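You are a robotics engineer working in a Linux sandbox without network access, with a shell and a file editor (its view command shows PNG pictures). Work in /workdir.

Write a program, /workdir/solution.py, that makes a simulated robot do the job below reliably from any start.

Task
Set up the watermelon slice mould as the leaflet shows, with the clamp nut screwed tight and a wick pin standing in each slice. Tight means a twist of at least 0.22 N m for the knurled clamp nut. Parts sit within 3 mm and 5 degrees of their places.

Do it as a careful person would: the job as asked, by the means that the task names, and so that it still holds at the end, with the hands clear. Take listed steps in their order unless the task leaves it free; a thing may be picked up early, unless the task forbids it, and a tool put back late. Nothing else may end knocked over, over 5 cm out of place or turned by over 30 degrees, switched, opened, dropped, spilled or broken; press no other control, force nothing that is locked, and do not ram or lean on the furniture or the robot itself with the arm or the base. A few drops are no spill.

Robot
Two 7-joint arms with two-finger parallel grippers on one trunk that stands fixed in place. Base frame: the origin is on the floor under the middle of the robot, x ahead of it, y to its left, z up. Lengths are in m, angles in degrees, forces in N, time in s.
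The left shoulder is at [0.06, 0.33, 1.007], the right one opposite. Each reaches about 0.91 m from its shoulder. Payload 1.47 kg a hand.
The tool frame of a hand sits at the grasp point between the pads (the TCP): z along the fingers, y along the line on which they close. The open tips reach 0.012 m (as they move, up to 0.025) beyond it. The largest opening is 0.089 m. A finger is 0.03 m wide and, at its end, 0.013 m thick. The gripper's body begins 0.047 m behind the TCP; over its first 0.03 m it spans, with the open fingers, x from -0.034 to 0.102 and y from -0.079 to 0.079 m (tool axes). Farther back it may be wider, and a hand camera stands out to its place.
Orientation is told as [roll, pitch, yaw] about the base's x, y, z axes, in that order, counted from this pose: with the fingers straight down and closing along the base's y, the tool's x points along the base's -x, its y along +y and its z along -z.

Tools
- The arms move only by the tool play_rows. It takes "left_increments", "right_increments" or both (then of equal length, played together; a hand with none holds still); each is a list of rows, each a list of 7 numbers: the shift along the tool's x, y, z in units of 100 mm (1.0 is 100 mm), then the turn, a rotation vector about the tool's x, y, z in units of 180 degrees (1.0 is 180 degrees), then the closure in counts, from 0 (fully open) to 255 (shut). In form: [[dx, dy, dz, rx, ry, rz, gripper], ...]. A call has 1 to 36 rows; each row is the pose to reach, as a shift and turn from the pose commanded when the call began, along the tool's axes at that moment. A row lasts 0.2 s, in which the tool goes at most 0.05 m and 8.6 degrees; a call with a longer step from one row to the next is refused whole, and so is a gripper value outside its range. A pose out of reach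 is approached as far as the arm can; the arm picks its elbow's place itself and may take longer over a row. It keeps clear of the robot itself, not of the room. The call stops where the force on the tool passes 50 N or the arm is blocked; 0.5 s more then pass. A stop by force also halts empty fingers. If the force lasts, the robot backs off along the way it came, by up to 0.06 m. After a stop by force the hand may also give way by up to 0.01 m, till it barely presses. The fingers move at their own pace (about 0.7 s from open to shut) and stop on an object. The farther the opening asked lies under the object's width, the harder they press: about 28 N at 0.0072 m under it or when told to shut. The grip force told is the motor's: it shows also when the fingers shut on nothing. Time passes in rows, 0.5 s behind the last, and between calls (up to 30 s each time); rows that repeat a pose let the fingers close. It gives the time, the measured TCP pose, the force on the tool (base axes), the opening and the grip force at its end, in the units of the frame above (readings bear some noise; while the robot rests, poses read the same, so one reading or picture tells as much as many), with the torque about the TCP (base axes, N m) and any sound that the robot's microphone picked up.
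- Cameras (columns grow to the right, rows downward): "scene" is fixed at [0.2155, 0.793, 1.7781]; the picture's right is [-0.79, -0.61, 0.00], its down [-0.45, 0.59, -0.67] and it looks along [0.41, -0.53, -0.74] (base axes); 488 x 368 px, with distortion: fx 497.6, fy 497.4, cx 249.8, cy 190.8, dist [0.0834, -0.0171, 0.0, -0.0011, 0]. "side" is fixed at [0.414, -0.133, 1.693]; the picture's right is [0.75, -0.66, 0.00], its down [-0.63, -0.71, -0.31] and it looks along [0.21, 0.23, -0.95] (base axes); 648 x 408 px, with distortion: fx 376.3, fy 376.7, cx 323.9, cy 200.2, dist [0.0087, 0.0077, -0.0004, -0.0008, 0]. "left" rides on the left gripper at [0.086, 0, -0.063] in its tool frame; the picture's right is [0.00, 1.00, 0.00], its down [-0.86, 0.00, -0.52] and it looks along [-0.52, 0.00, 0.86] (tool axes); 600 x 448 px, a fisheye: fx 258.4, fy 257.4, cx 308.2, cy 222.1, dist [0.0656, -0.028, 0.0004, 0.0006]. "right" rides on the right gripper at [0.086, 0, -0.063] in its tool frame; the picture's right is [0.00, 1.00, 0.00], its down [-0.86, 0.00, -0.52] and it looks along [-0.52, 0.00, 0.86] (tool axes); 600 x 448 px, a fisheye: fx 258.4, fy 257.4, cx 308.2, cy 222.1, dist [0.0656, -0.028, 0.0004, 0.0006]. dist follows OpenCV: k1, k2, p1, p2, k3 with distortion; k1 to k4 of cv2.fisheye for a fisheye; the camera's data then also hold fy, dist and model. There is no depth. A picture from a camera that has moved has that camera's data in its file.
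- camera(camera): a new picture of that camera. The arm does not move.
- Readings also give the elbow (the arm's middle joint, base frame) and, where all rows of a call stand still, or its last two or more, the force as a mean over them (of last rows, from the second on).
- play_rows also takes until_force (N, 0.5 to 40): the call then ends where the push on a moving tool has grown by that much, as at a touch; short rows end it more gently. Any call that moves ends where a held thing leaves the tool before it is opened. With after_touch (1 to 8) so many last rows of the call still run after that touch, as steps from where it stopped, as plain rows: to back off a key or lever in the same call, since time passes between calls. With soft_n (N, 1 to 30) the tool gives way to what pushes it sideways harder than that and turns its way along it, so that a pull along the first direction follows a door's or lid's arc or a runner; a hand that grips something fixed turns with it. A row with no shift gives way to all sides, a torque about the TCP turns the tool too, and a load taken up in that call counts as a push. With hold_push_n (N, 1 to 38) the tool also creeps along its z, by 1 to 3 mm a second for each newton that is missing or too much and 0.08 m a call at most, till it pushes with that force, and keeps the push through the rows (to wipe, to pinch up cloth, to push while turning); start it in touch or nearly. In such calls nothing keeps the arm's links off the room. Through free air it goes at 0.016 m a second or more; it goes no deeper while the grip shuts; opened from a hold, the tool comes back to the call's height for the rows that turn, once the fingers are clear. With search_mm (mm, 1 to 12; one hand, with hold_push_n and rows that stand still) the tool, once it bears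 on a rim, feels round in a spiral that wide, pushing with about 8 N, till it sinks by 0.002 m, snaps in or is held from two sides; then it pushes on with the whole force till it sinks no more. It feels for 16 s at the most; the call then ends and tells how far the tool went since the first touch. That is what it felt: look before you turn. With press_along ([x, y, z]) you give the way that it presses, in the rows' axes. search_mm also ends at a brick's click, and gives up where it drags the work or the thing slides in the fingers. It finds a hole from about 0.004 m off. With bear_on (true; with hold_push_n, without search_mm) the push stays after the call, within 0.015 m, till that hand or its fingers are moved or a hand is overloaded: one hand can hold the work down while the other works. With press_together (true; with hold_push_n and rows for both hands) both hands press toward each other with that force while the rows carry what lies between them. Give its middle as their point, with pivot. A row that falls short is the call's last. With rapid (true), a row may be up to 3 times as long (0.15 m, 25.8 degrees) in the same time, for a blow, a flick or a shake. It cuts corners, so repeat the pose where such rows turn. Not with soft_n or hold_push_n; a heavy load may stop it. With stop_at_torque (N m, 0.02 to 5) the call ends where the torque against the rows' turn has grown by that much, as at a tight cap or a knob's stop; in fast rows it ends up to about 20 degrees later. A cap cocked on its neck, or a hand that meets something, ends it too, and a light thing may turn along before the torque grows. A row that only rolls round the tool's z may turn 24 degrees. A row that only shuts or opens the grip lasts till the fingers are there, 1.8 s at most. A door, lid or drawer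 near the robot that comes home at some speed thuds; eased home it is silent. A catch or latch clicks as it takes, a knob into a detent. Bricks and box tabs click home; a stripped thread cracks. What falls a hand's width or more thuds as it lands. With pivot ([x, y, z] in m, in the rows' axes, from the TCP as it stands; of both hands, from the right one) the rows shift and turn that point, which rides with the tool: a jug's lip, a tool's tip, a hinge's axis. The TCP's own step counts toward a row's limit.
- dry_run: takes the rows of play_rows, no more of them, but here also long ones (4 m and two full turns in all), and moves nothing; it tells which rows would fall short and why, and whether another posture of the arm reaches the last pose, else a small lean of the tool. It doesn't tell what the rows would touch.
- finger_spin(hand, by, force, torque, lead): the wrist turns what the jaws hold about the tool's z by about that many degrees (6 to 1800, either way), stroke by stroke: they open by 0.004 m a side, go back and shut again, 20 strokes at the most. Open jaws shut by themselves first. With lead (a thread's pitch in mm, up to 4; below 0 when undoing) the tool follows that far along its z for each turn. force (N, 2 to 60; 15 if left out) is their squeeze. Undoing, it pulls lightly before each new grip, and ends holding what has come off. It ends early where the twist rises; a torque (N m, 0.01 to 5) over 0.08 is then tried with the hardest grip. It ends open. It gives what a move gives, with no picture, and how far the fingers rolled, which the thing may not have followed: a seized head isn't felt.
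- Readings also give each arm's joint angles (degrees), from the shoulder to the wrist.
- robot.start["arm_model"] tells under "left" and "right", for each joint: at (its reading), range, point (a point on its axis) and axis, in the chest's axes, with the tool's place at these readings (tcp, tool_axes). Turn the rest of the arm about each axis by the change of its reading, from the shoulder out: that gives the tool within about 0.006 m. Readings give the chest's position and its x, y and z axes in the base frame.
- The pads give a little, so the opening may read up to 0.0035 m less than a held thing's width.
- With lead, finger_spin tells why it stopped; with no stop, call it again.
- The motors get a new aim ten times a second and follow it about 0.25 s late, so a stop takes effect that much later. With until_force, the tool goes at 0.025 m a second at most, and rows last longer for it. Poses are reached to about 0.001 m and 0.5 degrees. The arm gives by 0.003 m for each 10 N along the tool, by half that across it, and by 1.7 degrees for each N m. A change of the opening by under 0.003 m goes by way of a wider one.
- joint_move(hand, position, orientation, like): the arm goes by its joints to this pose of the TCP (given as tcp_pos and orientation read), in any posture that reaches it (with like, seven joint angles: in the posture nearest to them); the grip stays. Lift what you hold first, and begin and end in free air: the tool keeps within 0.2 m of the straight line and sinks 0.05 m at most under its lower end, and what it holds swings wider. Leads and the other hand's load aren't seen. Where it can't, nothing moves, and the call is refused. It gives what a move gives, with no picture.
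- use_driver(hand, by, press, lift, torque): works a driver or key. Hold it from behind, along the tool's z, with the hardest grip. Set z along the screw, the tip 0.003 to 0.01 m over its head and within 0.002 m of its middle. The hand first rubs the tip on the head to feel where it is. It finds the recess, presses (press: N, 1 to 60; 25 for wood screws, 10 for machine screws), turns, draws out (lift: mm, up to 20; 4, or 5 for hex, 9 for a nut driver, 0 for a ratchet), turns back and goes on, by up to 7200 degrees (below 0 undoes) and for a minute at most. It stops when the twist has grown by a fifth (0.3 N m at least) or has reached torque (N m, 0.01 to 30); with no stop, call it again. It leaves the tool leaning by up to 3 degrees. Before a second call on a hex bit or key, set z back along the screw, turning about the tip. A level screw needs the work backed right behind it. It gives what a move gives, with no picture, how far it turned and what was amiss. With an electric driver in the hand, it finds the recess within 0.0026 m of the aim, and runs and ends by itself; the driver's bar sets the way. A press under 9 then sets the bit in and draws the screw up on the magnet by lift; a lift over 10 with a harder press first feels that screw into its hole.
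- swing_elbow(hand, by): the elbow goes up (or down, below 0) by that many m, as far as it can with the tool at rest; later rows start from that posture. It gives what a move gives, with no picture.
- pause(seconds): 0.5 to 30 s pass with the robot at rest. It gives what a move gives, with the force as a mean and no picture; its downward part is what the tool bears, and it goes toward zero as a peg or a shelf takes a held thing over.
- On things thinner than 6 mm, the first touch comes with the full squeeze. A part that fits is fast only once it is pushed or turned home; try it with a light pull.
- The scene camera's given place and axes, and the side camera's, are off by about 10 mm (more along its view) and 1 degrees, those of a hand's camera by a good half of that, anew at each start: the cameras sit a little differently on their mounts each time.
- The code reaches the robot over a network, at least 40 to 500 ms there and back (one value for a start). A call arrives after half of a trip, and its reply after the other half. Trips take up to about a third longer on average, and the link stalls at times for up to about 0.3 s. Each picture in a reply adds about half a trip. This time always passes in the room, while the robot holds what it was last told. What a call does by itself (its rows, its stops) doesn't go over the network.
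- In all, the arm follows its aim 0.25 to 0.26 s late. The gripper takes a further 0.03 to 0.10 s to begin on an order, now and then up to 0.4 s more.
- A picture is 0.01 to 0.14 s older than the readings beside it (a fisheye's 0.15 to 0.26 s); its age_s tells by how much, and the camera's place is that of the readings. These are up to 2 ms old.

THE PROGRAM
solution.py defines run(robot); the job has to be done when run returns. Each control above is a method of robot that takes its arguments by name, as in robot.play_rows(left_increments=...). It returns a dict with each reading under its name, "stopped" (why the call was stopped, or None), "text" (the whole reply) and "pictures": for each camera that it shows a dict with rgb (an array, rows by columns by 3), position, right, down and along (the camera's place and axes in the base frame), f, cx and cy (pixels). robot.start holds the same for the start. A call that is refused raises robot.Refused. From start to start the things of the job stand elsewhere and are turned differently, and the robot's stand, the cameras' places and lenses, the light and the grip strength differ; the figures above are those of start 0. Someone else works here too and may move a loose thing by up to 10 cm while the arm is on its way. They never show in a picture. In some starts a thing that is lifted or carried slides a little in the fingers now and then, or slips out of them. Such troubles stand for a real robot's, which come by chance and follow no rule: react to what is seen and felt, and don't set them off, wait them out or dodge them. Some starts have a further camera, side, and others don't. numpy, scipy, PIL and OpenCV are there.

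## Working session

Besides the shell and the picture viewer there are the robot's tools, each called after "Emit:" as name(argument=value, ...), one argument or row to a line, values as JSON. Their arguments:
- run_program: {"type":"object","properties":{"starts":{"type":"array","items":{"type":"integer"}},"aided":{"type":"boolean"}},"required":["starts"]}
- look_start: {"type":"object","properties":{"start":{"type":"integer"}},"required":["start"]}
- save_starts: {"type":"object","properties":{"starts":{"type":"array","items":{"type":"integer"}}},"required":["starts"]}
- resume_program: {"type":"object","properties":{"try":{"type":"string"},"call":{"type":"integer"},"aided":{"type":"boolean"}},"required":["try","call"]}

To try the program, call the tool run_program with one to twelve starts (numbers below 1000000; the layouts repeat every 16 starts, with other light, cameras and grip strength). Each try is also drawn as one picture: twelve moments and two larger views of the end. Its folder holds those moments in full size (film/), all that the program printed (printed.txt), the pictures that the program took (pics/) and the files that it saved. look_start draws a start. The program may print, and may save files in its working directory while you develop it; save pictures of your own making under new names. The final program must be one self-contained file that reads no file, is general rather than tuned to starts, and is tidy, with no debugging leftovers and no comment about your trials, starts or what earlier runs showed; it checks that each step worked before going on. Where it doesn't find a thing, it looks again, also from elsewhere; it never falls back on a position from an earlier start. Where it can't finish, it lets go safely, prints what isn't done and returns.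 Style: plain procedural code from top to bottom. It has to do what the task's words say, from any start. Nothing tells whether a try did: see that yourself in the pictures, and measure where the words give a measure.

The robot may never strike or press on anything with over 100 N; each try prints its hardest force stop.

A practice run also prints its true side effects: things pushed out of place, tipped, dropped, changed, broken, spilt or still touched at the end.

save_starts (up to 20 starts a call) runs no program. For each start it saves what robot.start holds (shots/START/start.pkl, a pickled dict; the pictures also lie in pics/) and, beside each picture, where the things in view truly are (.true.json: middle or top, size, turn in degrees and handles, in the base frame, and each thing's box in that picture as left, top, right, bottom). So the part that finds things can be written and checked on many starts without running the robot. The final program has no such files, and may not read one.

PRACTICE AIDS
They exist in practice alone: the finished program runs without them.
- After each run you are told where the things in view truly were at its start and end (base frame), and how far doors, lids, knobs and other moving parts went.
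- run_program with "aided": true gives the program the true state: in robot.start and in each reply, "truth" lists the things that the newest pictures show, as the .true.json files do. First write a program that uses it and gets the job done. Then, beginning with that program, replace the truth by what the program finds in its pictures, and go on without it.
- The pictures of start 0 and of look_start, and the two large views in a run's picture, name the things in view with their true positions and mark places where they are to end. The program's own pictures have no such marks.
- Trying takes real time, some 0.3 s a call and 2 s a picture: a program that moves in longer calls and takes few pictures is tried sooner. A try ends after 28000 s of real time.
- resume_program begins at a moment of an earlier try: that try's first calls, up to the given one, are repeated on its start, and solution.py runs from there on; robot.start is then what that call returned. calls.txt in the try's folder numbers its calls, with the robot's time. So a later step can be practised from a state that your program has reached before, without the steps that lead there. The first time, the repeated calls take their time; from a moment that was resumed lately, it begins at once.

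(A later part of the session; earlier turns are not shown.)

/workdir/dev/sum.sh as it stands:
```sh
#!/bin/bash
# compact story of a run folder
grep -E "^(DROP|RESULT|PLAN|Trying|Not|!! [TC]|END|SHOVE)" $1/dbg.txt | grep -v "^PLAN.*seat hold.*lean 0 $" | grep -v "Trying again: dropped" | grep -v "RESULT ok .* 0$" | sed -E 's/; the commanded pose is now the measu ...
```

Emit:
run_program(
  starts=[600,601,602,603,604,605,606,607,608,609,610,611],
  aided=true,
)

```text
start 600: the program ran to its end; ended at 723 s after 343 calls; force stops 0; side effects: none; picture: runs/032_start600/film.png
truly, at the start (base frame, m): grooved mould core middle [0.721, 0.256, 0.755], turned -24.0 degrees; mould divider middle [0.655, 0.385, 0.763], turned 0.0 degrees; mould divider middle [0.655, 0.349, 0.763], turned 0.0 degrees; mould divider middle [0.655, 0.313, 0.763], turned 0.0 degrees; mould divider middle [0.655, 0.277, 0.763], turned 0.0 degrees; mould divider middle [0.655, 0.241, 0.763], turned 0.0 degrees; mould divider middle [0.655, 0.205, 0.763], turned 0.0 degrees; wick pin middle [0.584, -0.081, 0.769], turned 0.0 degrees; wick pin middle [0.586, -0.136, 0.769], turned 0.0 degrees; wick pin middle [0.585, -0.189, 0.769], turned 0.0 degrees; wick pin middle [0.645, -0.079, 0.769], turned 0.0 degrees; wick pin middle [0.645, -0.134, 0.769], turned 0.0 degrees; wick pin middle [0.644, -0.19, 0.769], turned 0.0 degrees; knurled clamp nut middle [0.777, -0.167, 0.758], turned -147.0 degrees; slice mould pan middle [0.635, 0.08, 0.768], turned -90.0 degrees; mould board middle [0.685, 0.08, 0.743], turned -90.0 degrees
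truly, at the end (base frame, m): grooved mould core middle [0.639, 0.082, 0.77], turned -37.0 degrees; mould divider middle [0.605, 0.108, 0.778], turned -36.0 degrees; mould divider middle [0.6, 0.065, 0.778], turned 24.0 degrees; mould divider middle [0.643, 0.124, 0.778], turned -95.0 degrees; mould divider middle [0.678, 0.099, 0.778], turned 25.0 degrees; mould divider middle [0.673, 0.057, 0.778], turned -35.0 degrees; mould divider middle [0.634, 0.04, 0.778], turned -96.0 degrees; wick pin middle [0.618, 0.127, 0.774], turned 9.0 degrees; wick pin middle [0.59, 0.088, 0.774], turned 9.0 degrees; wick pin middle [0.609, 0.043, 0.774], turned 8.0 degrees; wick pin middle [0.667, 0.122, 0.774], turned 54.0 degrees; wick pin middle [0.685, 0.077, 0.774], turned 8.0 degrees; wick pin middle [0.658, 0.04, 0.774], turned 69.0 degrees; knurled clamp nut middle [0.639, 0.083, 0.805], turned -119.0 degrees

start 601: the program ran to its end; ended at 898 s after 357 calls; force stops 0; side effects: none; picture: runs/032_start601/film.png
truly, at the start (base frame, m): grooved mould core middle [0.556, 0.34, 0.755], turned 129.0 degrees; mould divider middle [0.655, 0.385, 0.763], turned 0.0 degrees; mould divider middle [0.655, 0.349, 0.763], turned 0.0 degrees; mould divider middle [0.655, 0.313, 0.763], turned 0.0 degrees; mould divider middle [0.655, 0.277, 0.763], turned 0.0 degrees; mould divider middle [0.655, 0.241, 0.763], turned 0.0 degrees; mould divider middle [0.655, 0.205, 0.763], turned 0.0 degrees; wick pin middle [0.584, -0.081, 0.769], turned 0.0 degrees; wick pin middle [0.586, -0.136, 0.769], turned 0.0 degrees; wick pin middle [0.585, -0.189, 0.769], turned 0.0 degrees; wick pin middle [0.645, -0.079, 0.769], turned 0.0 degrees; wick pin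 middle [0.645, -0.134, 0.769], turned 0.0 degrees; wick pin middle [0.644, -0.19, 0.769], turned 0.0 degrees; knurled clamp nut middle [0.7, -0.223, 0.758], turned 179.0 degrees; slice mould pan middle [0.635, 0.08, 0.768], turned -90.0 degrees; mould board middle [0.685, 0.08, 0.743], turned -90.0 degrees
truly, at the end (base frame, m): grooved mould core middle [0.635, 0.08, 0.77], turned 90.0 degrees; mould divider middle [0.598, 0.102, 0.778], turned -30.0 degrees; mould divider middle [0.598, 0.058, 0.778], turned 30.0 degrees; mould divider middle [0.635, 0.123, 0.778], turned -90.0 degrees; mould divider middle [0.673, 0.101, 0.778], turned 30.0 degrees; mould divider middle [0.672, 0.059, 0.778], turned -30.0 degrees; mould divider middle [0.635, 0.037, 0.778], turned -90.0 degrees; wick pin middle [0.612, 0.122, 0.774], turned 14.0 degrees; wick pin middle [0.586, 0.081, 0.774], turned 14.0 degrees; wick pin middle [0.611, 0.04, 0.774], turned 15.0 degrees; wick pin middle [0.658, 0.121, 0.774], turned 59.0 degrees; wick pin middle [0.682, 0.08, 0.774], turned 14.0 degrees; wick pin middle [0.659, 0.04, 0.774], turned 75.0 degrees; knurled clamp nut middle [0.635, 0.08, 0.805], turned -157.0 degrees

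start 602: the program ran to its end; ended at 963 s after 435 calls; force stops 0; side effects: none; picture: runs/032_start602/film.png
truly, at the start (base frame, m): grooved mould core middle [0.753, -0.024, 0.755], turned 86.0 degrees; mould divider middle [0.655, 0.235, 0.763], turned 0.0 degrees; mould divider middle [0.655, 0.199, 0.763], turned 0.0 degrees; mould divider middle [0.655, 0.163, 0.763], turned 0.0 degrees; mould divider middle [0.655, 0.127, 0.763], turned 0.0 degrees; mould divider middle [0.655, 0.091, 0.763], turned 0.0 degrees; mould divider middle [0.655, 0.055, 0.763], turned 0.0 degrees; wick pin middle [0.584, -0.231, 0.769], turned 0.0 degrees; wick pin middle [0.586, -0.286, 0.769], turned 0.0 degrees; wick pin middle [0.585, -0.339, 0.769], turned 0.0 degrees; wick pin middle [0.645, -0.229, 0.769], turned 0.0 degrees; wick pin middle [0.645, -0.284, 0.769], turned 0.0 degrees; wick pin middle [0.644, -0.34, 0.769], turned 0.0 degrees; knurled clamp nut middle [0.54, -0.319, 0.758], turned 151.0 degrees; slice mould pan middle [0.635, -0.07, 0.768], turned -90.0 degrees
truly, at the end (base frame, m): grooved mould core middle [0.636, -0.07, 0.77], turned 91.0 degrees; mould divider middle [0.599, -0.049, 0.778], turned -30.0 degrees; mould divider middle [0.599, -0.091, 0.778], turned 29.0 degrees; mould divider middle [0.636, -0.026, 0.778], turned -90.0 degrees; mould divider middle [0.673, -0.048, 0.778], turned 30.0 degrees; mould divider middle [0.673, -0.091, 0.778], turned -31.0 degrees; mould divider middle [0.636, -0.112, 0.778], turned 89.0 degrees; wick pin middle [0.613, -0.029, 0.774], turned -45.0 degrees; wick pin middle [0.587, -0.07, 0.774], turned 31.0 degrees; wick pin middle [0.611, -0.112, 0.774], turned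 45.0 degrees; wick pin middle [0.661, -0.029, 0.774], turned 14.0 degrees; wick pin middle [0.685, -0.069, 0.774], turned 30.0 degrees; wick pin middle [0.66, -0.112, 0.774], turned -31.0 degrees; knurled clamp nut middle [0.636, -0.069, 0.805], turned -172.0 degrees

start 603: the program ran to its end; ended at 704 s after 339 calls; force stops 0; side effects: none; picture: runs/032_start603/film.png
truly, at the start (base frame, m): grooved mould core middle [0.677, 0.305, 0.755], turned -18.0 degrees; mould divider middle [0.755, 0.385, 0.763], turned 0.0 degrees; mould divider middle [0.755, 0.349, 0.763], turned 0.0 degrees; mould divider middle [0.755, 0.313, 0.763], turned 0.0 degrees; mould divider middle [0.755, 0.277, 0.763], turned 0.0 degrees; mould divider middle [0.755, 0.241, 0.763], turned 0.0 degrees; mould divider middle [0.755, 0.205, 0.763], turned 0.0 degrees; wick pin middle [0.684, -0.081, 0.769], turned 0.0 degrees; wick pin middle [0.686, -0.136, 0.769], turned 0.0 degrees; wick pin middle [0.685, -0.189, 0.769], turned 0.0 degrees; wick pin middle [0.745, -0.079, 0.769], turned 0.0 degrees; wick pin middle [0.745, -0.134, 0.769], turned 0.0 degrees; wick pin middle [0.744, -0.19, 0.769], turned 0.0 degrees; knurled clamp nut middle [0.859, 0.178, 0.758], turned 153.0 degrees
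truly, at the end (base frame, m): grooved mould core middle [0.734, 0.08, 0.77], turned -41.0 degrees; mould divider middle [0.702, 0.107, 0.778], turned -41.0 degrees; mould divider middle [0.694, 0.066, 0.778], turned 19.0 degrees; mould divider middle [0.742, 0.122, 0.778], turned -101.0 degrees; mould divider middle [0.775, 0.094, 0.778], turned 19.0 degrees; mould divider middle [0.767, 0.052, 0.778], turned -40.0 degrees; mould divider middle [0.726, 0.037, 0.778], turned -100.0 degrees; wick pin middle [0.72, 0.125, 0.774], turned -11.0 degrees; wick pin middle [0.687, 0.09, 0.774], turned 4.0 degrees; wick pin middle [0.702, 0.043, 0.774], turned 4.0 degrees; wick pin middle [0.766, 0.117, 0.774], turned 47.0 degrees; wick pin middle [0.78, 0.072, 0.774], turned -11.0 degrees; wick pin middle [0.75, 0.036, 0.774], turned 4.0 degrees; knurled clamp nut middle [0.734, 0.08, 0.805], turned 127.0 degrees

start 604: the program ran to its end; ended at 866 s after 428 calls; force stops 0; side effects: none; picture: runs/032_start604/film.png
truly, at the start (base frame, m): grooved mould core middle [0.778, -0.062, 0.755], turned -126.0 degrees; mould divider middle [0.655, 0.385, 0.763], turned 0.0 degrees; mould divider middle [0.655, 0.349, 0.763], turned 0.0 degrees; mould divider middle [0.655, 0.313, 0.763], turned 0.0 degrees; mould divider middle [0.655, 0.277, 0.763], turned 0.0 degrees; mould divider middle [0.655, 0.241, 0.763], turned 0.0 degrees; mould divider middle [0.655, 0.205, 0.763], turned 0.0 degrees; wick pin middle [0.584, -0.081, 0.769], turned 0.0 degrees; wick pin middle [0.586, -0.136, 0.769], turned 0.0 degrees; wick pin middle [0.585, -0.189, 0.769], turned 0.0 degrees; wick pin middle [0.645, -0.079, 0.769], turned 0.0 degrees; wick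 pin middle [0.645, -0.134, 0.769], turned 0.0 degrees; wick pin middle [0.644, -0.19, 0.769], turned 0.0 degrees; knurled clamp nut middle [0.535, -0.186, 0.758], turned 25.0 degrees; slice mould pan middle [0.635, 0.08, 0.768], turned -90.0 degrees; mould board middle [0.685, 0.08, 0.743], turned -90.0 degrees
truly, at the end (base frame, m): grooved mould core middle [0.63, 0.078, 0.77], turned -90.0 degrees; mould divider middle [0.593, 0.1, 0.778], turned -30.0 degrees; mould divider middle [0.593, 0.057, 0.778], turned 29.0 degrees; mould divider middle [0.63, 0.121, 0.778], turned -90.0 degrees; mould divider middle [0.667, 0.099, 0.778], turned 29.0 degrees; mould divider middle [0.666, 0.056, 0.778], turned -31.0 degrees; mould divider middle [0.629, 0.035, 0.778], turned -91.0 degrees; wick pin middle [0.607, 0.119, 0.774], turned 14.0 degrees; wick pin middle [0.581, 0.079, 0.774], turned 14.0 degrees; wick pin middle [0.604, 0.036, 0.774], turned 14.0 degrees; wick pin middle [0.653, 0.119, 0.774], turned 61.0 degrees; wick pin middle [0.676, 0.076, 0.774], turned 14.0 degrees; wick pin middle [0.653, 0.037, 0.774], turned 74.0 degrees; knurled clamp nut middle [0.63, 0.078, 0.805], turned 48.0 degrees

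start 605: the program ran to its end; ended at 752 s after 361 calls; force stops 0; side effects: none; picture: runs/032_start605/film.png
truly, at the start (base frame, m): grooved mould core middle [0.578, 0.256, 0.755], turned 106.0 degrees; mould divider middle [0.655, 0.435, 0.763], turned 0.0 degrees; mould divider middle [0.655, 0.399, 0.763], turned 0.0 degrees; mould divider middle [0.655, 0.363, 0.763], turned 0.0 degrees; mould divider middle [0.655, 0.327, 0.763], turned 0.0 degrees; mould divider middle [0.655, 0.291, 0.763], turned 0.0 degrees; mould divider middle [0.655, 0.255, 0.763], turned 0.0 degrees; wick pin middle [0.584, -0.031, 0.769], turned 0.0 degrees; wick pin middle [0.586, -0.086, 0.769], turned 0.0 degrees; wick pin middle [0.585, -0.139, 0.769], turned 0.0 degrees; wick pin middle [0.645, -0.029, 0.769], turned 0.0 degrees; wick pin middle [0.645, -0.084, 0.769], turned 0.0 degrees; wick pin middle [0.644, -0.14, 0.769], turned 0.0 degrees; knurled clamp nut middle [0.784, -0.084, 0.758], turned -10.0 degrees; slice mould pan middle [0.635, 0.13, 0.768], turned -90.0 degrees; mould board middle [0.685, 0.13, 0.743], turned -90.0 degrees
truly, at the end (base frame, m): grooved mould core middle [0.634, 0.131, 0.77], turned 90.0 degrees; mould divider middle [0.598, 0.154, 0.778], turned -31.0 degrees; mould divider middle [0.596, 0.111, 0.778], turned 28.0 degrees; mould divider middle [0.635, 0.174, 0.778], turned -92.0 degrees; mould divider middle [0.671, 0.152, 0.778], turned 28.0 degrees; mould divider middle [0.67, 0.11, 0.778], turned -32.0 degrees; mould divider middle [0.633, 0.088, 0.778], turned -92.0 degrees; wick pin middle [0.611, 0.175, 0.774], turned -1.0 degrees; wick pin middle [0.587, 0.132, 0.774], turned -1.0 degrees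; wick pin middle [0.61, 0.091, 0.774], turned 14.0 degrees; wick pin middle [0.657, 0.172, 0.774], turned 55.0 degrees; wick pin middle [0.683, 0.13, 0.774], turned 28.0 degrees; wick pin middle [0.655, 0.09, 0.774], turned 13.0 degrees; knurled clamp nut middle [0.634, 0.131, 0.805], turned 21.0 degrees

start 606: the program ran to its end; ended at 721 s after 343 calls; force stops 0; side effects: none; picture: runs/032_start606/film.png
truly, at the start (base frame, m): grooved mould core middle [0.725, 0.426, 0.755], turned 88.0 degrees; mould divider middle [0.655, 0.435, 0.763], turned 0.0 degrees; mould divider middle [0.655, 0.399, 0.763], turned 0.0 degrees; mould divider middle [0.655, 0.363, 0.763], turned 0.0 degrees; mould divider middle [0.655, 0.327, 0.763], turned 0.0 degrees; mould divider middle [0.655, 0.291, 0.763], turned 0.0 degrees; mould divider middle [0.655, 0.255, 0.763], turned 0.0 degrees; wick pin middle [0.584, -0.031, 0.769], turned 0.0 degrees; wick pin middle [0.586, -0.086, 0.769], turned 0.0 degrees; wick pin middle [0.585, -0.139, 0.769], turned 0.0 degrees; wick pin middle [0.645, -0.029, 0.769], turned 0.0 degrees; wick pin middle [0.645, -0.084, 0.769], turned 0.0 degrees; wick pin middle [0.644, -0.14, 0.769], turned 0.0 degrees; knurled clamp nut middle [0.695, -0.138, 0.758], turned 170.0 degrees; slice mould pan middle [0.635, 0.13, 0.768], turned -90.0 degrees; mould board middle [0.685, 0.13, 0.743], turned -90.0 degrees
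truly, at the end (base frame, m): grooved mould core middle [0.635, 0.131, 0.77], turned 30.0 degrees; mould divider middle [0.597, 0.152, 0.778], turned -30.0 degrees; mould divider middle [0.597, 0.109, 0.778], turned 29.0 degrees; mould divider middle [0.635, 0.173, 0.778], turned -90.0 degrees; mould divider middle [0.672, 0.151, 0.778], turned 30.0 degrees; mould divider middle [0.671, 0.109, 0.778], turned -31.0 degrees; mould divider middle [0.634, 0.088, 0.778], turned -91.0 degrees; wick pin middle [0.612, 0.171, 0.774], turned 0.0 degrees; wick pin middle [0.586, 0.13, 0.774], turned -1.0 degrees; wick pin middle [0.609, 0.089, 0.774], turned 14.0 degrees; wick pin middle [0.658, 0.171, 0.774], turned 82.0 degrees; wick pin middle [0.682, 0.13, 0.774], turned -21.0 degrees; wick pin middle [0.657, 0.089, 0.774], turned 14.0 degrees; knurled clamp nut middle [0.635, 0.13, 0.805], turned -147.0 degrees

start 607: the program ran to its end; ended at 885 s after 382 calls; force stops 0; side effects: none; picture: runs/032_start607/film.png
truly, at the start (base frame, m): grooved mould core middle [0.807, -0.064, 0.755], turned -60.0 degrees; mould divider middle [0.705, 0.435, 0.763], turned 0.0 degrees; mould divider middle [0.705, 0.399, 0.763], turned 0.0 degrees; mould divider middle [0.705, 0.363, 0.763], turned 0.0 degrees; mould divider middle [0.705, 0.327, 0.763], turned 0.0 degrees; mould divider middle [0.705, 0.291, 0.763], turned 0.0 degrees; mould divider middle [0.705, 0.255, 0.763], turned 0.0 degrees; wick pin middle [0.634, -0.031, 0.769], turned 0.0 degrees; wick pin middle [0.636, -0.086, 0.769], turned 0.0 degrees; wick pin middle [0.635, -0.139, 0.769], turned 0.0 degrees; wick pin middle [0.695, -0.029, 0.769], turned 0.0 degrees;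 wick pin middle [0.695, -0.084, 0.769], turned 0.0 degrees; wick pin middle [0.694, -0.14, 0.769], turned 0.0 degrees; knurled clamp nut middle [0.686, -0.192, 0.758], turned -117.0 degrees
truly, at the end (base frame, m): grooved mould core middle [0.685, 0.13, 0.77], turned -31.0 degrees; mould divider middle [0.648, 0.151, 0.778], turned -29.0 degrees; mould divider middle [0.649, 0.109, 0.778], turned 30.0 degrees; mould divider middle [0.686, 0.172, 0.778], turned -90.0 degrees; mould divider middle [0.722, 0.151, 0.778], turned 30.0 degrees; mould divider middle [0.722, 0.108, 0.778], turned -30.0 degrees; mould divider middle [0.684, 0.087, 0.778], turned -90.0 degrees; wick pin middle [0.661, 0.173, 0.774], turned 0.0 degrees; wick pin middle [0.637, 0.131, 0.774], turned 0.0 degrees; wick pin middle [0.661, 0.089, 0.774], turned 14.0 degrees; wick pin middle [0.71, 0.172, 0.774], turned -59.0 degrees; wick pin middle [0.732, 0.128, 0.774], turned 0.0 degrees; wick pin middle [0.71, 0.088, 0.774], turned 0.0 degrees; knurled clamp nut middle [0.685, 0.13, 0.805], turned -138.0 degrees

start 608: the program ran to its end; ended at 710 s after 342 calls; force stops 0; side effects: none; picture: runs/032_start608/film.png
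truly, at the start (base frame, m): grooved mould core middle [0.609, 0.356, 0.755], turned 53.0 degrees; mould divider middle [0.705, 0.385, 0.763], turned 0.0 degrees; mould divider middle [0.705, 0.349, 0.763], turned 0.0 degrees; mould divider middle [0.705, 0.313, 0.763], turned 0.0 degrees; mould divider middle [0.705, 0.277, 0.763], turned 0.0 degrees; mould divider middle [0.705, 0.241, 0.763], turned 0.0 degrees; mould divider middle [0.705, 0.205, 0.763], turned 0.0 degrees; wick pin middle [0.634, -0.081, 0.769], turned 0.0 degrees; wick pin middle [0.636, -0.136, 0.769], turned 0.0 degrees; wick pin middle [0.635, -0.189, 0.769], turned 0.0 degrees; wick pin middle [0.695, -0.079, 0.769], turned 0.0 degrees; wick pin middle [0.695, -0.134, 0.769], turned 0.0 degrees; wick pin middle [0.694, -0.19, 0.769], turned 0.0 degrees; knurled clamp nut middle [0.842, -0.103, 0.758], turned 138.0 degrees; slice mould pan middle [0.685, 0.08, 0.768], turned -90.0 degrees; mould board middle [0.735, 0.08, 0.743], turned -90.0 degrees
truly, at the end (base frame, m): grooved mould core middle [0.686, 0.078, 0.77], turned 26.0 degrees; mould divider middle [0.652, 0.102, 0.778], turned -34.0 degrees; mould divider middle [0.648, 0.06, 0.778], turned 26.0 degrees; mould divider middle [0.689, 0.121, 0.778], turned -94.0 degrees; mould divider middle [0.725, 0.097, 0.778], turned 26.0 degrees; mould divider middle [0.721, 0.054, 0.778], turned -34.0 degrees; mould divider middle [0.683, 0.036, 0.778], turned -94.0 degrees; wick pin middle [0.663, 0.122, 0.774], turned -4.0 degrees; wick pin middle [0.636, 0.082, 0.774], turned 11.0 degrees; wick pin middle [0.658, 0.039, 0.774], turned 11.0 degrees; wick pin middle [0.712, 0.118, 0.774], turned -64.0 degrees; wick pin middle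 [0.732, 0.075, 0.774], turned 10.0 degrees; wick pin middle [0.706, 0.037, 0.774], turned 71.0 degrees; knurled clamp nut middle [0.686, 0.078, 0.805], turned 147.0 degrees

start 609: the program ran to its end; ended at 749 s after 339 calls; force stops 0; side effects: none; picture: runs/032_start609/film.png
truly, at the start (base frame, m): grooved mould core middle [0.64, 0.418, 0.746], turned -90.0 degrees; mould divider middle [0.655, 0.335, 0.763], turned 0.0 degrees; mould divider middle [0.655, 0.299, 0.763], turned 0.0 degrees; mould divider middle [0.655, 0.263, 0.763], turned 0.0 degrees; mould divider middle [0.655, 0.227, 0.763], turned 0.0 degrees; mould divider middle [0.655, 0.191, 0.763], turned 0.0 degrees; mould divider middle [0.655, 0.155, 0.763], turned 0.0 degrees; wick pin middle [0.584, -0.131, 0.769], turned 0.0 degrees; wick pin middle [0.586, -0.186, 0.769], turned 0.0 degrees; wick pin middle [0.585, -0.239, 0.769], turned 0.0 degrees; wick pin middle [0.645, -0.129, 0.769], turned 0.0 degrees; wick pin middle [0.645, -0.184, 0.769], turned 0.0 degrees; wick pin middle [0.644, -0.24, 0.769], turned 0.0 degrees; knurled clamp nut middle [0.539, -0.13, 0.758], turned -13.0 degrees; slice mould pan middle [0.635, 0.03, 0.768], turned -90.0 degrees; mould board middle [0.685, 0.03, 0.743], turned -90.0 degrees
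truly, at the end (base frame, m): grooved mould core middle [0.636, 0.029, 0.77], turned 148.0 degrees; mould divider middle [0.599, 0.051, 0.778], turned -29.0 degrees; mould divider middle [0.599, 0.008, 0.778], turned 31.0 degrees; mould divider middle [0.636, 0.072, 0.778], turned -89.0 degrees; mould divider middle [0.673, 0.05, 0.778], turned 31.0 degrees; mould divider middle [0.672, 0.007, 0.778], turned -30.0 degrees; mould divider middle [0.635, -0.013, 0.778], turned -89.0 degrees; wick pin middle [0.611, 0.072, 0.774], turned 14.0 degrees; wick pin middle [0.586, 0.029, 0.774], turned 14.0 degrees; wick pin middle [0.61, -0.013, 0.774], turned 14.0 degrees; wick pin middle [0.659, 0.069, 0.774], turned 15.0 degrees; wick pin middle [0.684, 0.03, 0.774], turned 14.0 degrees; wick pin middle [0.659, -0.011, 0.774], turned 74.0 degrees; knurled clamp nut middle [0.635, 0.029, 0.805], turned 21.0 degrees

start 610: the program ran to its end; ended at 790 s after 376 calls; force stops 0; side effects: none; picture: runs/032_start610/film.png
truly, at the start (base frame, m): grooved mould core middle [0.673, 0.364, 0.747], turned 0.0 degrees; mould divider middle [0.705, 0.285, 0.763], turned 0.0 degrees; mould divider middle [0.705, 0.249, 0.763], turned 0.0 degrees; mould divider middle [0.705, 0.213, 0.763], turned 0.0 degrees; mould divider middle [0.705, 0.177, 0.763], turned 0.0 degrees; mould divider middle [0.705, 0.141, 0.763], turned 0.0 degrees; mould divider middle [0.705, 0.105, 0.763], turned 0.0 degrees; wick pin middle [0.634, -0.181, 0.769], turned 0.0 degrees; wick pin middle [0.636, -0.236, 0.769], turned 0.0 degrees; wick pin middle [0.635, -0.289, 0.769], turned 0.0 degrees; wick pin middle [0.695, -0.179, 0.769], turned 0.0 degrees; wick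 pin middle [0.695, -0.234, 0.769], turned 0.0 degrees; wick pin middle [0.694, -0.29, 0.769], turned 0.0 degrees; knurled clamp nut middle [0.853, 0.194, 0.758], turned 31.0 degrees; door middle [0.0, -0.672, 0.999], turned to 0.0 degrees (shut 0.0, open 100.0)
truly, at the end (base frame, m): grooved mould core middle [0.685, -0.02, 0.77], turned -91.0 degrees; mould divider middle [0.648, 0.001, 0.778], turned -30.0 degrees; mould divider middle [0.648, -0.041, 0.778], turned 30.0 degrees; mould divider middle [0.686, 0.022, 0.778], turned -90.0 degrees; mould divider middle [0.722, 0.001, 0.778], turned 30.0 degrees; mould divider middle [0.722, -0.042, 0.778], turned -30.0 degrees; mould divider middle [0.685, -0.063, 0.778], turned -90.0 degrees; wick pin middle [0.662, 0.02, 0.774], turned -45.0 degrees; wick pin middle [0.638, -0.02, 0.774], turned 14.0 degrees; wick pin middle [0.661, -0.063, 0.774], turned 29.0 degrees; wick pin middle [0.708, 0.021, 0.774], turned 15.0 degrees; wick pin middle [0.732, -0.021, 0.774], turned 15.0 degrees; wick pin middle [0.709, -0.06, 0.774], turned -29.0 degrees; knurled clamp nut middle [0.685, -0.02, 0.805], turned 24.0 degrees
truly, parts that move: door turns from 0 (shut) to 100 (open) degrees: 0 at the start, 0 to 0 on the way, 0 at the end

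start 611: the program ran to its end; ended at 773 s after 338 calls; force stops 0; side effects: none; picture: runs/032_start611/film.png
truly, at the start (base frame, m): grooved mould core middle [0.551, 0.327, 0.755], turned 95.0 degrees; mould divider middle [0.655, 0.385, 0.763], turned 0.0 degrees; mould divider middle [0.655, 0.349, 0.763], turned 0.0 degrees; mould divider middle [0.655, 0.313, 0.763], turned 0.0 degrees; mould divider middle [0.655, 0.277, 0.763], turned 0.0 degrees; mould divider middle [0.655, 0.241, 0.763], turned 0.0 degrees; mould divider middle [0.655, 0.205, 0.763], turned 0.0 degrees; wick pin middle [0.584, -0.081, 0.769], turned 0.0 degrees; wick pin middle [0.586, -0.136, 0.769], turned 0.0 degrees; wick pin middle [0.585, -0.189, 0.769], turned 0.0 degrees; wick pin middle [0.645, -0.079, 0.769], turned 0.0 degrees; wick pin middle [0.645, -0.134, 0.769], turned 0.0 degrees; wick pin middle [0.644, -0.19, 0.769], turned 0.0 degrees; knurled clamp nut middle [0.808, 0.281, 0.758], turned -6.0 degrees; slice mould pan middle [0.635, 0.08, 0.768], turned -90.0 degrees
truly, at the end (base frame, m): grooved mould core middle [0.636, 0.08, 0.77], turned 90.0 degrees; mould divider middle [0.599, 0.101, 0.778], turned -30.0 degrees; mould divider middle [0.599, 0.059, 0.778], turned 30.0 degrees; mould divider middle [0.636, 0.123, 0.778], turned -90.0 degrees; mould divider middle [0.673, 0.102, 0.778], turned 30.0 degrees; mould divider middle [0.673, 0.059, 0.778], turned -31.0 degrees; mould divider middle [0.636, 0.038, 0.778], turned -90.0 degrees; wick pin middle [0.61, 0.122, 0.774], turned 14.0 degrees; wick pin middle [0.588, 0.081, 0.774], turned 14.0 degrees; wick pin middle [0.611, 0.039, 0.774], turned 15.0 degrees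; wick pin middle [0.659, 0.121, 0.774], turned 60.0 degrees; wick pin middle [0.684, 0.081, 0.774], turned 14.0 degrees; wick pin middle [0.659, 0.04, 0.774], turned 74.0 degrees; knurled clamp nut middle [0.636, 0.08, 0.805], turned -15.0 degrees
```

```bash
cd /workdir; for r in runs/032_*; do echo "== $r $(grep -c blocked $r/dbg.txt) blocked; $(grep OFFS $r/dbg.txt | wc -l) offs; $(grep OFFS $r/dbg.txt | tail -1); $(grep twist $r/dbg.txt | tail -1 | cut -c1-14) $(grep shine $r/dbg.txt | tr '\n' ' ')"; dev/sum.sh $r 170 | grep -v "^END"; done; rm -rf src_bak5; cp -r src src_bak5
```

```text
== runs/032_start600 7 blocked; 7 offs; OFFS t719 2.4 2.0 3.4 2.6 2.1 2.8 | 2 2 4 3 2 3;    twist 0.35    shine 0.14579268 
== runs/032_start601 4 blocked; 10 offs; OFFS t893 2.6 2.1 2.6 2.7 2.4 3.1 | 3 2 3 3 2 3;    twist 0.41    shine 0.08520125 
== runs/032_start602 26 blocked; 9 offs; OFFS t959 2.2 2.2 3.0 3.0 2.4 2.8 | 2 2 3 3 2 3;    twist 0.39    shine 0.20310031 
Trying again: the divider does not go in
!! TROUBLE c174 t357 [([-35, 15, 67], -30.0, 13)]
PLAN divider 6 c192 t399 left over hold [0. 0. 16.] [-0. 10. 60.] - [-15. 21.] [0.573 0.042 0.74 ] lean 90 
== runs/032_start603 3 blocked; 9 offs; OFFS t700 2.1 2.5 3.4 3.0 2.8 2.2 | 2 2 4 3 3 2;    twist 0.34    shine 0.19143252 
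== runs/032_start604 24 blocked; 8 offs; OFFS t862 2.5 1.7 3.3 2.2 1.9 1.9 | 2 2 4 2 2 2;    twist 0.34    shine 0.10427593 
Trying again: the nut does not go in
!! TROUBLE c205 t370 [([0, -1, 77], 39.0, 3)]
== runs/032_start605 3 blocked; 12 offs; OFFS t748 3.2 3.2 2.6 2.0 3.3 2.0 | 3 3 2 2 4 2;    twist 0.36    shine 0.22255091 
== runs/032_start606 7 blocked; 7 offs; OFFS t717 2.3 2.4 1.6 1.6 2.3 2.9 | 2 2 2 1 3 3;    twist 0.36    shine 0.1023719 
== runs/032_start607 3 blocked; 20 offs; OFFS t880 2.4 2.4 2.7 2.5 1.6 2.3 | 2 2 3 3 1 3;    twist 0.35    shine 0.10337011 
== runs/032_start608 3 blocked; 8 offs; OFFS t706 1.3 3.0 2.9 3.4 3.0 3.0 | 1 3 3 4 3 3;    twist 0.35    shine 0.13742462 
== runs/032_start609 6 blocked; 7 offs; OFFS t745 3.5 2.3 2.6 2.6 3.1 3.1 | 4 2 3 3 4 3;    twist 0.35    shine 0.10673381 
== runs/032_start610 6 blocked; 9 offs; OFFS t786 3.0 2.8 2.7 2.0 2.6 2.2 | 3 3 3 2 3 2;    twist 0.34    shine 0.17093137 
PLAN core 0 c30 t64 left mat hold [0. 0. 25.] [5. 58. 94.] [0. -30. 60.] [-10. 19.] [0.673 0.349 0.746] lean 88 [0.62 , 0.2 , 0.739]), 0)
== runs/032_start611 3 blocked; 8 offs; OFFS t769 1.6 2.5 2.8 1.9 3.0 1.2 | 2 3 3 2 4 1;    twist 0.38    shine 0.15442352 
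```

View /workdir/runs/032_start603/film.png

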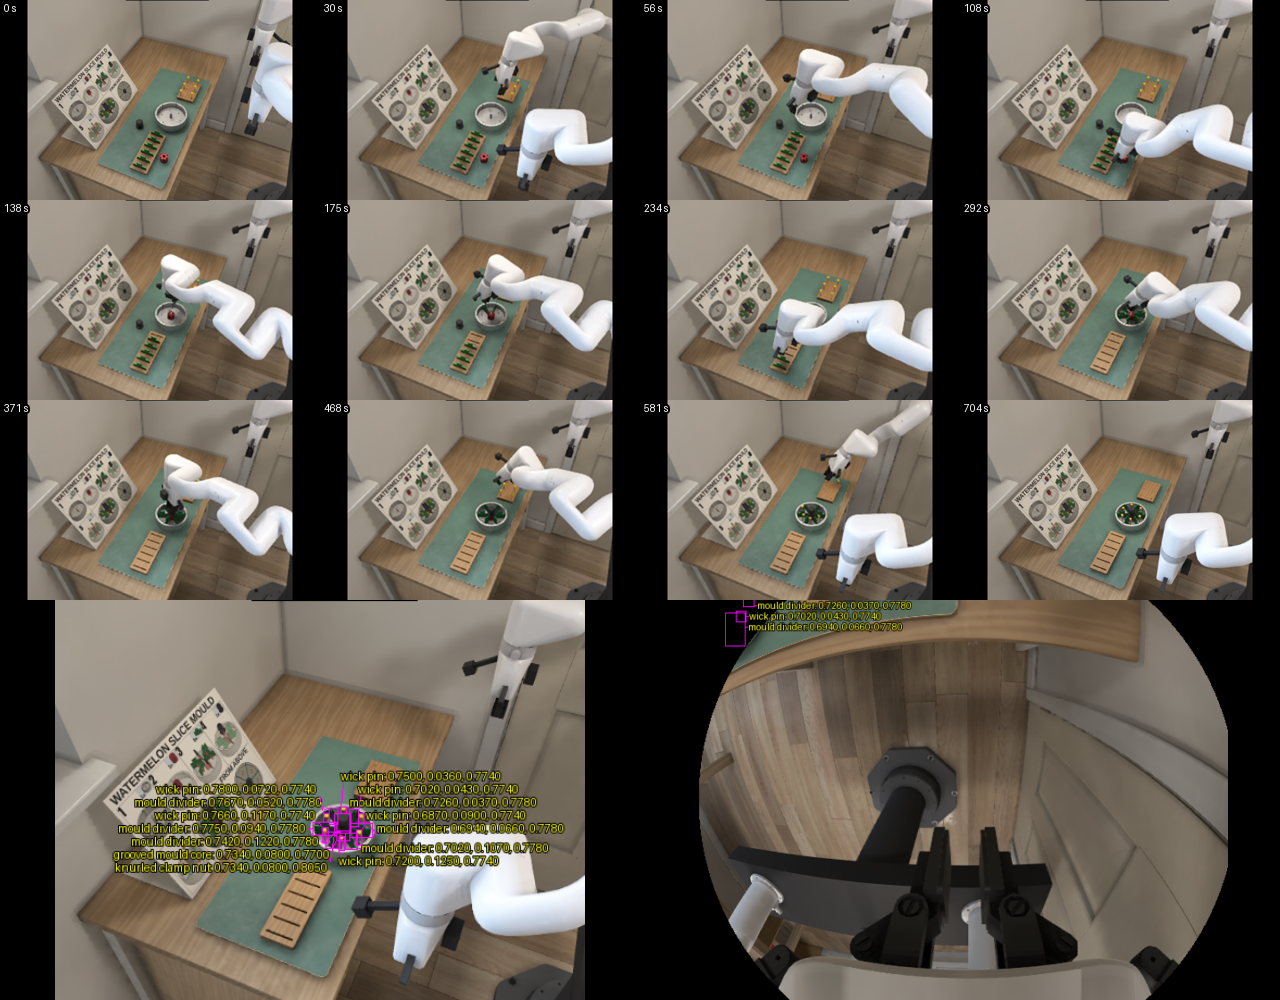

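```bash
cd /workdir; for s in 600 603 608; do echo == $s; grep -E "stroke|twist|   pan " runs/032_start$s/dbg.txt | sed -n '8,40p' | cut -c1-120 | grep -v "stroke 210" | head -22; done
```

```text
== 600
   pan [0.6352 0.0799 0.739 ] 0.07 [([0.635, 0.08, 0.768], -90.0)]
   stroke 41 c208 t452 err [0. 0. 0.] F [0.1, 1.0, 0.3] Mz -0.12 w 0.0319
   twist 0.18 c213 t457 err [1.  0.2 5.3] F [-1.9, 1.4, 7.4] Mz 0.18 w 0.0315
   twist 0.20 c214 t458 err [1.  0.2 5.3] F [-1.3, 0.6, 7.4] Mz 0.2 w 0.0315
   twist 0.22 c215 t459 err [1.  0.2 5.3] F [-3.6, 1.1, 7.5] Mz 0.22 w 0.0315
   twist 0.26 c216 t460 err [1.  0.2 5.3] F [-4.7, 2.1, 7.4] Mz 0.26 w 0.0315
   twist 0.25 c217 t460 err [1.  0.2 5.3] F [-0.8, 0.7, 7.0] Mz 0.25 w 0.0315
   twist 0.28 c218 t461 err [0.9 0.2 5.3] F [-1.9, -0.3, 6.9] Mz 0.28 w 0.0315
   twist 0.27 c219 t462 err [0.9 0.2 5.3] F [-3.1, 1.6, 8.6] Mz 0.27 w 0.0315
   twist 0.35 c220 t463 err [0.9 0.2 5.3] F [-3.2, 1.1, 7.8] Mz 0.35 w 0.0315
   pan [0.6388 0.0828 0.739 ] 0.05 [([0.639, 0.083, 0.768], -96.0)]
   pan [0.6389 0.0828 0.739 ] -5.72 [([0.639, 0.083, 0.768], -96.0)]
   pan [0.6387 0.0822 0.739 ] -5.74 [([0.639, 0.083, 0.768], -96.0)]
   pan [0.6389 0.0829 0.739 ] -5.58 [([0.639, 0.083, 0.768], -96.0)]
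   pan [0.6386 0.0825 0.739 ] -5.78 [([0.639, 0.083, 0.768], -96.0)]
   pan [0.6386 0.0827 0.739 ] -5.73 [([0.639, 0.083, 0.768], -96.0)]
   pan [0.6388 0.0826 0.739 ] -5.76 [([0.639, 0.083, 0.768], -96.0)]
== 603
   pan [0.7349 0.0804 0.7386] -0.03 [([0.735, 0.08, 0.768], -90.0)]
   stroke 52 c203 t442 err [0. 0. 0.] F [-2.0, 0.2, 0.3] Mz -0.14 w 0.0322
   twist 0.16 c208 t447 err [0.5 0.  5.2] F [6.3, -2.3, 4.0] Mz 0.15 w 0.0318
   twist 0.19 c209 t448 err [0.5 0.  5.2] F [3.3, -0.6, 5.0] Mz 0.18 w 0.0318
   twist 0.21 c210 t449 err [0.4 0.  5.2] F [2.8, -0.3, 5.7] Mz 0.2 w 0.0318
   twist 0.21 c211 t450 err [0.4 0.  5.1] F [2.0, -2.3, 5.3] Mz 0.2 w 0.0318
   twist 0.26 c212 t450 err [0.4 0.1 5.1] F [2.2, -1.9, 4.6] Mz 0.25 w 0.0318
   twist 0.32 c213 t451 err [ 0.3 -0.1  5.1] F [-1.7, 1.2, 5.9] Mz 0.31 w 0.0318
   twist 0.30 c214 t452 err [ 0.3 -0.1  5.1] F [-1.1, 0.4, 5.3] Mz 0.29 w 0.0318
   twist 0.34 c215 t453 err [0.3 0.  5.1] F [-0.4, 0.3, 6.5] Mz 0.33 w 0.0318
   pan [0.7341 0.0796 0.7386] -10.84 [([0.734, 0.08, 0.768], -101.0)]
   pan [0.734  0.0797 0.7386] -10.78 [([0.734, 0.08, 0.768], -101.0)]
   pan [0.7342 0.0797 0.7386] -10.70 [([0.734, 0.08, 0.768], -101.0)]
   pan [0.7345 0.0809 0.7386] -10.74 [([0.734, 0.08, 0.768], -101.0)]
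   pan [0.7344 0.0795 0.7386] -10.82 [([0.734, 0.08, 0.768], -101.0)]
   pan [0.734  0.0804 0.7386] -10.82 [([0.734, 0.08, 0.768], -101.0)]
   pan [0.7343 0.0799 0.7386] -10.86 [([0.734, 0.08, 0.768], -101.0)]
== 608
   pan [0.6847 0.0803 0.7386] -0.02 [([0.685, 0.08, 0.768], -90.0)]
   stroke 39 c205 t446 err [0. 0. 0.] F [0.2, 0.3, 0.1] Mz -0.13 w 0.0317
   twist 0.14 c210 t451 err [0.1 0.1 4.8] F [-4.2, 1.7, 6.6] Mz 0.17 w 0.0314
   twist 0.15 c211 t452 err [0.3 0.4 4.7] F [-4.3, 1.1, 6.6] Mz 0.18 w 0.0314
   twist 0.17 c212 t452 err [0.3 0.4 4.7] F [-3.5, 2.4, 6.9] Mz 0.2 w 0.0314
   twist 0.17 c213 t453 err [0.3 0.4 4.7] F [-4.0, 2.2, 6.9] Mz 0.2 w 0.0314
   twist 0.19 c214 t454 err [0.3 0.4 4.7] F [-4.6, 1.6, 7.4] Mz 0.22 w 0.0314
   twist 0.22 c215 t455 err [0.3 0.4 4.7] F [-3.8, 2.1, 7.1] Mz 0.25 w 0.0314
   twist 0.27 c216 t456 err [0.3 0.4 4.7] F [-3.5, 1.9, 7.4] Mz 0.3 w 0.0314
   twist 0.32 c217 t456 err [0.3 0.4 4.7] F [-4.7, 1.5, 7.2] Mz 0.35 w 0.0314
   twist 0.29 c218 t457 err [0.3 0.3 4.7] F [-3.8, 1.0, 8.5] Mz 0.32 w 0.0314
   twist 0.35 c219 t458 err [0.3 0.2 4.7] F [-3.4, 0.7, 6.9] Mz 0.38 w 0.0314
   pan [0.6858 0.0786 0.7386] -4.16 [([0.686, 0.078, 0.768], -94.0)]
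   pan [0.6857 0.0783 0.7386] -4.04 [([0.686, 0.078, 0.768], -94.0)]
   pan [0.6854 0.0785 0.7386] -3.96 [([0.686, 0.078, 0.768], -94.0)]
   pan [0.6859 0.0783 0.7386] -4.10 [([0.686, 0.078, 0.768], -94.0)]
   pan [0.686  0.0782 0.7386] -4.01 [([0.686, 0.078, 0.768], -94.0)]
   pan [0.686  0.0785 0.7386] -4.00 [([0.686, 0.078, 0.768], -94.0)]
   pan [0.6858 0.0781 0.7386] -4.02 [([0.686, 0.078, 0.768], -94.0)]
```

```bash
cd /workdir; awk '/PLAN divider 6/{f=1} f{print} /TROUBLE/{if(f)exit}' runs/032_start602/dbg.txt | grep -v "^  \[pic\|^!! blocked" | cut -c1-150; echo; awk '/PLAN nut/{f=1} f{print} /TROUBLE/{if(f)exit}' runs/032_start604/dbg.txt | grep -v "^  \[pic\|^!! blocked" | cut -c1-150
```

```text
PLAN divider 6 c128 t289 left seat hold [ 0.  0. 36.] [   0.   10. -180.] [  0.  10. 150.] [ 0. 15.] [0.655 0.235 0.739] lean 0 
  match [183.] [0.7596]
   update divider true-est [ 0.3 -0.2  0.4] dyaw -0.0 tilt 0 est 0.3
   at c133 t300 err [ 1.6 -0.4 -0.7] F [0.2, -0.3, -0.1] Mz 0.0 w 0.0182
   shut c134 t301 err [ 1.6 -0.4 -0.5] F [0.5, 1.1, 0.6] Mz 0.01 w 0.0023
   lifted divider true-est [  1.1   0.2 -21.4] dyaw -0.0 tilt 0 est 0.1
   pan [ 0.635  -0.0699  0.7386] -0.16 [([0.635, -0.07, 0.768], -90.0)]
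   hover divider true-est [  1.   -0.6 -21.5] dyaw 0.2 tilt 1 est 0.2
   down 47.7 c139 t309 err [ 0.  -0.8  0. ] F [-0.3, 0.6, 0.5] Mz 0.0 w 0.0023
   down 48.4 c141 t312 err [-0.6 -0.2  0. ] F [-0.3, 0.8, -0.3] Mz 0.01 w 0.0023
   down 48.6 c143 t315 err [ 0.5 -0.4  0. ] F [0.9, 0.3, 0.2] Mz -0.01 w 0.0023
   down 47.5 c145 t318 err [ 0.6 -0.3  0. ] F [-0.6, 0.1, 0.2] Mz 0.04 w 0.0023
   down 47.5 c147 t320 err [ 0.3 -0.5  0. ] F [0.6, 0.4, 0.4] Mz -0.03 w 0.0023
   down 48.7 c149 t323 err [0.4 0.2 0. ] F [0.4, 0.8, -0.1] Mz 0.03 w 0.0023
   down 47.4 c151 t326 err [ 0.8 -0.7  0. ] F [-0.3, -0.6, 1.2] Mz -0.01 w 0.0023
   down 48.0 c153 t329 err [ 0.5 -0.5  0. ] F [-1.0, 0.2, 1.6] Mz 0.0 w 0.0023
   down 48.6 c155 t332 err [ 0.9 -0.8  0. ] F [-0.3, -0.1, 0.2] Mz 0.01 w 0.0023
   down 48.6 c157 t334 err [ 0.1 -0.6  0. ] F [-0.7, 0.1, 0.2] Mz 0.01 w 0.0023
   down 48.0 c159 t337 err [ 0.2 -1.   0. ] F [-0.2, 0.4, 1.1] Mz -0.04 w 0.0023
   down 47.4 c161 t340 err [ 0.8 -0.5  0. ] F [-0.9, 1.3, 0.1] Mz 0.0 w 0.0023
   down 47.5 c163 t343 err [ 0.4 -0.6  0. ] F [0.1, 1.5, 1.3] Mz 0.0 w 0.0023
   down 47.9 c165 t345 err [ 0.7 -0.6  0. ] F [0.1, -0.1, 0.7] Mz 0.02 w 0.0023
   down 48.4 c167 t348 err [ 1.5 -0.7  0. ] F [-0.3, 0.6, 0.4] Mz 0.0 w 0.0023
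   down 47.9 c169 t351 err [ 1.2 -1.2  0. ] F [0.5, 1.0, -0.2] Mz 0.01 w 0.0023
   down 47.6 c171 t354 err [ 1.1 -0.3  0. ] F [0.3, 0.7, 0.4] Mz 0.01 w 0.0023
   down 47.4 c173 t357 err [ 0.2 -0.4  0. ] F [-0.5, 0.6, 1.3] Mz 0.0 w 0.0023
Trying again: the divider does not go in
!! TROUBLE c174 t357 [([-35, 15, 67], -30.0, 13)]

PLAN nut 7 c151 t296 right seat hold [ 0.  0. 30.] [   0.   10. -169.] [   0.   10. -150.] [ 0. 17.] [ 0.535 -0.185  0.739] lean 0 
   off aim c153 t302 err [-2.8 -0.5 -2.1] F [0.1, 0.7, 0.2] Mz 0.01 w 0.0502
  match [140.] [0.8286]
   update nut true-est [-1.2 -0.3  0.4] dyaw 6.5 tilt 0 est 0.0
  match [167.] [0.7186]
   update nut true-est [-0.9 -0.1  0.4] dyaw -6.3 tilt 0 est 0.0
PLAN nut 7 c157 t306 right seat hold [ 0.  0. 30.] [   0.   10. -164.] [   0.   10. -150.] [ 0. 17.] [ 0.536 -0.186  0.739] lean 0 
  match [140.] [0.9]
   update nut true-est [-1.4 -0.2  0.4] dyaw 4.8 tilt 0 est 0.0
  match [168.] [0.7381]
   update nut true-est [-1.2 -0.2  0.4] dyaw -6.4 tilt 0 est 0.0
   at c164 t315 err [-0.2 -0.  -0.7] F [-0.5, 0.7, 0.1] Mz 0.01 w 0.0502
   shut c165 t316 err [-0.5 -0.  -0.9] F [-0.4, -0.3, -0.6] Mz 0.0 w 0.0315
   lifted nut true-est [-1.8 -0.5  0.5] dyaw -6.4 tilt 0 est 0.0
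   pan [0.6349 0.0803 0.7386] -0.16 [([0.635, 0.08, 0.768], -90.0)]
   hover nut true-est [-0.9 -1.1 -4.8] dyaw -6.1 tilt 0 est 0.2
   down 5.3 c170 t325 err [ 1.5 -0.   0. ] F [3.3, 2.1, -1.5] Mz -0.04 w 0.0315
   down 5.1 c172 t327 err [-0.6 -1.1  0. ] F [-2.4, -1.8, 1.6] Mz 0.0 w 0.0315
   down 5.0 c174 t330 err [ 1.  -1.6  0. ] F [-1.0, -3.0, 1.5] Mz -0.03 w 0.0315
   down 5.2 c176 t334 err [-0.8 -0.6  0. ] F [-3.3, 1.7, 0.8] Mz 0.03 w 0.0315
   down 8.6 c178 t337 err [-1.8  1.1  0. ] F [-0.4, 0.6, -0.7] Mz 0.0 w 0.0315
   down 8.8 c180 t340 err [-0.2  0.3  0. ] F [0.5, -0.5, 0.6] Mz -0.01 w 0.0315
   down 8.8 c182 t343 err [1.3 1.  0. ] F [0.3, -0.1, 1.1] Mz 0.02 w 0.0315
   down 8.6 c184 t345 err [0.9 0.7 0. ] F [-0.3, -0.5, 1.3] Mz 0.0 w 0.0315
   down 8.6 c186 t348 err [ 0.1 -0.2  0. ] F [0.7, 0.6, 1.2] Mz -0.01 w 0.0315
   down 8.6 c188 t350 err [-0.3 -0.6  0. ] F [-0.4, -0.2, -0.4] Mz -0.04 w 0.0315
   down 8.7 c190 t353 err [0.9 1.2 0. ] F [-0.8, 0.3, 0.9] Mz 0.02 w 0.0315
   down 7.6 c192 t356 err [1.8 1.2 0. ] F [0.5, 0.1, 1.0] Mz 0.02 w 0.0315
   down 8.6 c194 t358 err [0.2 0.2 0. ] F [0.2, -1.0, 0.8] Mz 0.0 w 0.0315
   down 8.6 c196 t361 err [1.2 1.1 0. ] F [-0.2, 0.1, 1.1] Mz -0.03 w 0.0315
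   down 8.4 c198 t363 err [1.1 0.4 0. ] F [0.1, -0.6, 0.6] Mz 0.01 w 0.0315
   down 8.5 c200 t366 err [2.5 0.1 0. ] F [0.0, 0.2, 0.4] Mz -0.01 w 0.0315
   down 7.6 c202 t368 err [1.4 0.7 0. ] F [-0.8, -0.2, 1.1] Mz 0.01 w 0.0315
   down 8.5 c204 t370 err [2.1 1.3 0. ] F [-0.3, -0.1, 0.0] Mz 0.01 w 0.0315
Trying again: the nut does not go in
!! TROUBLE c205 t370 [([0, -1, 77], 39.0, 3)]
```

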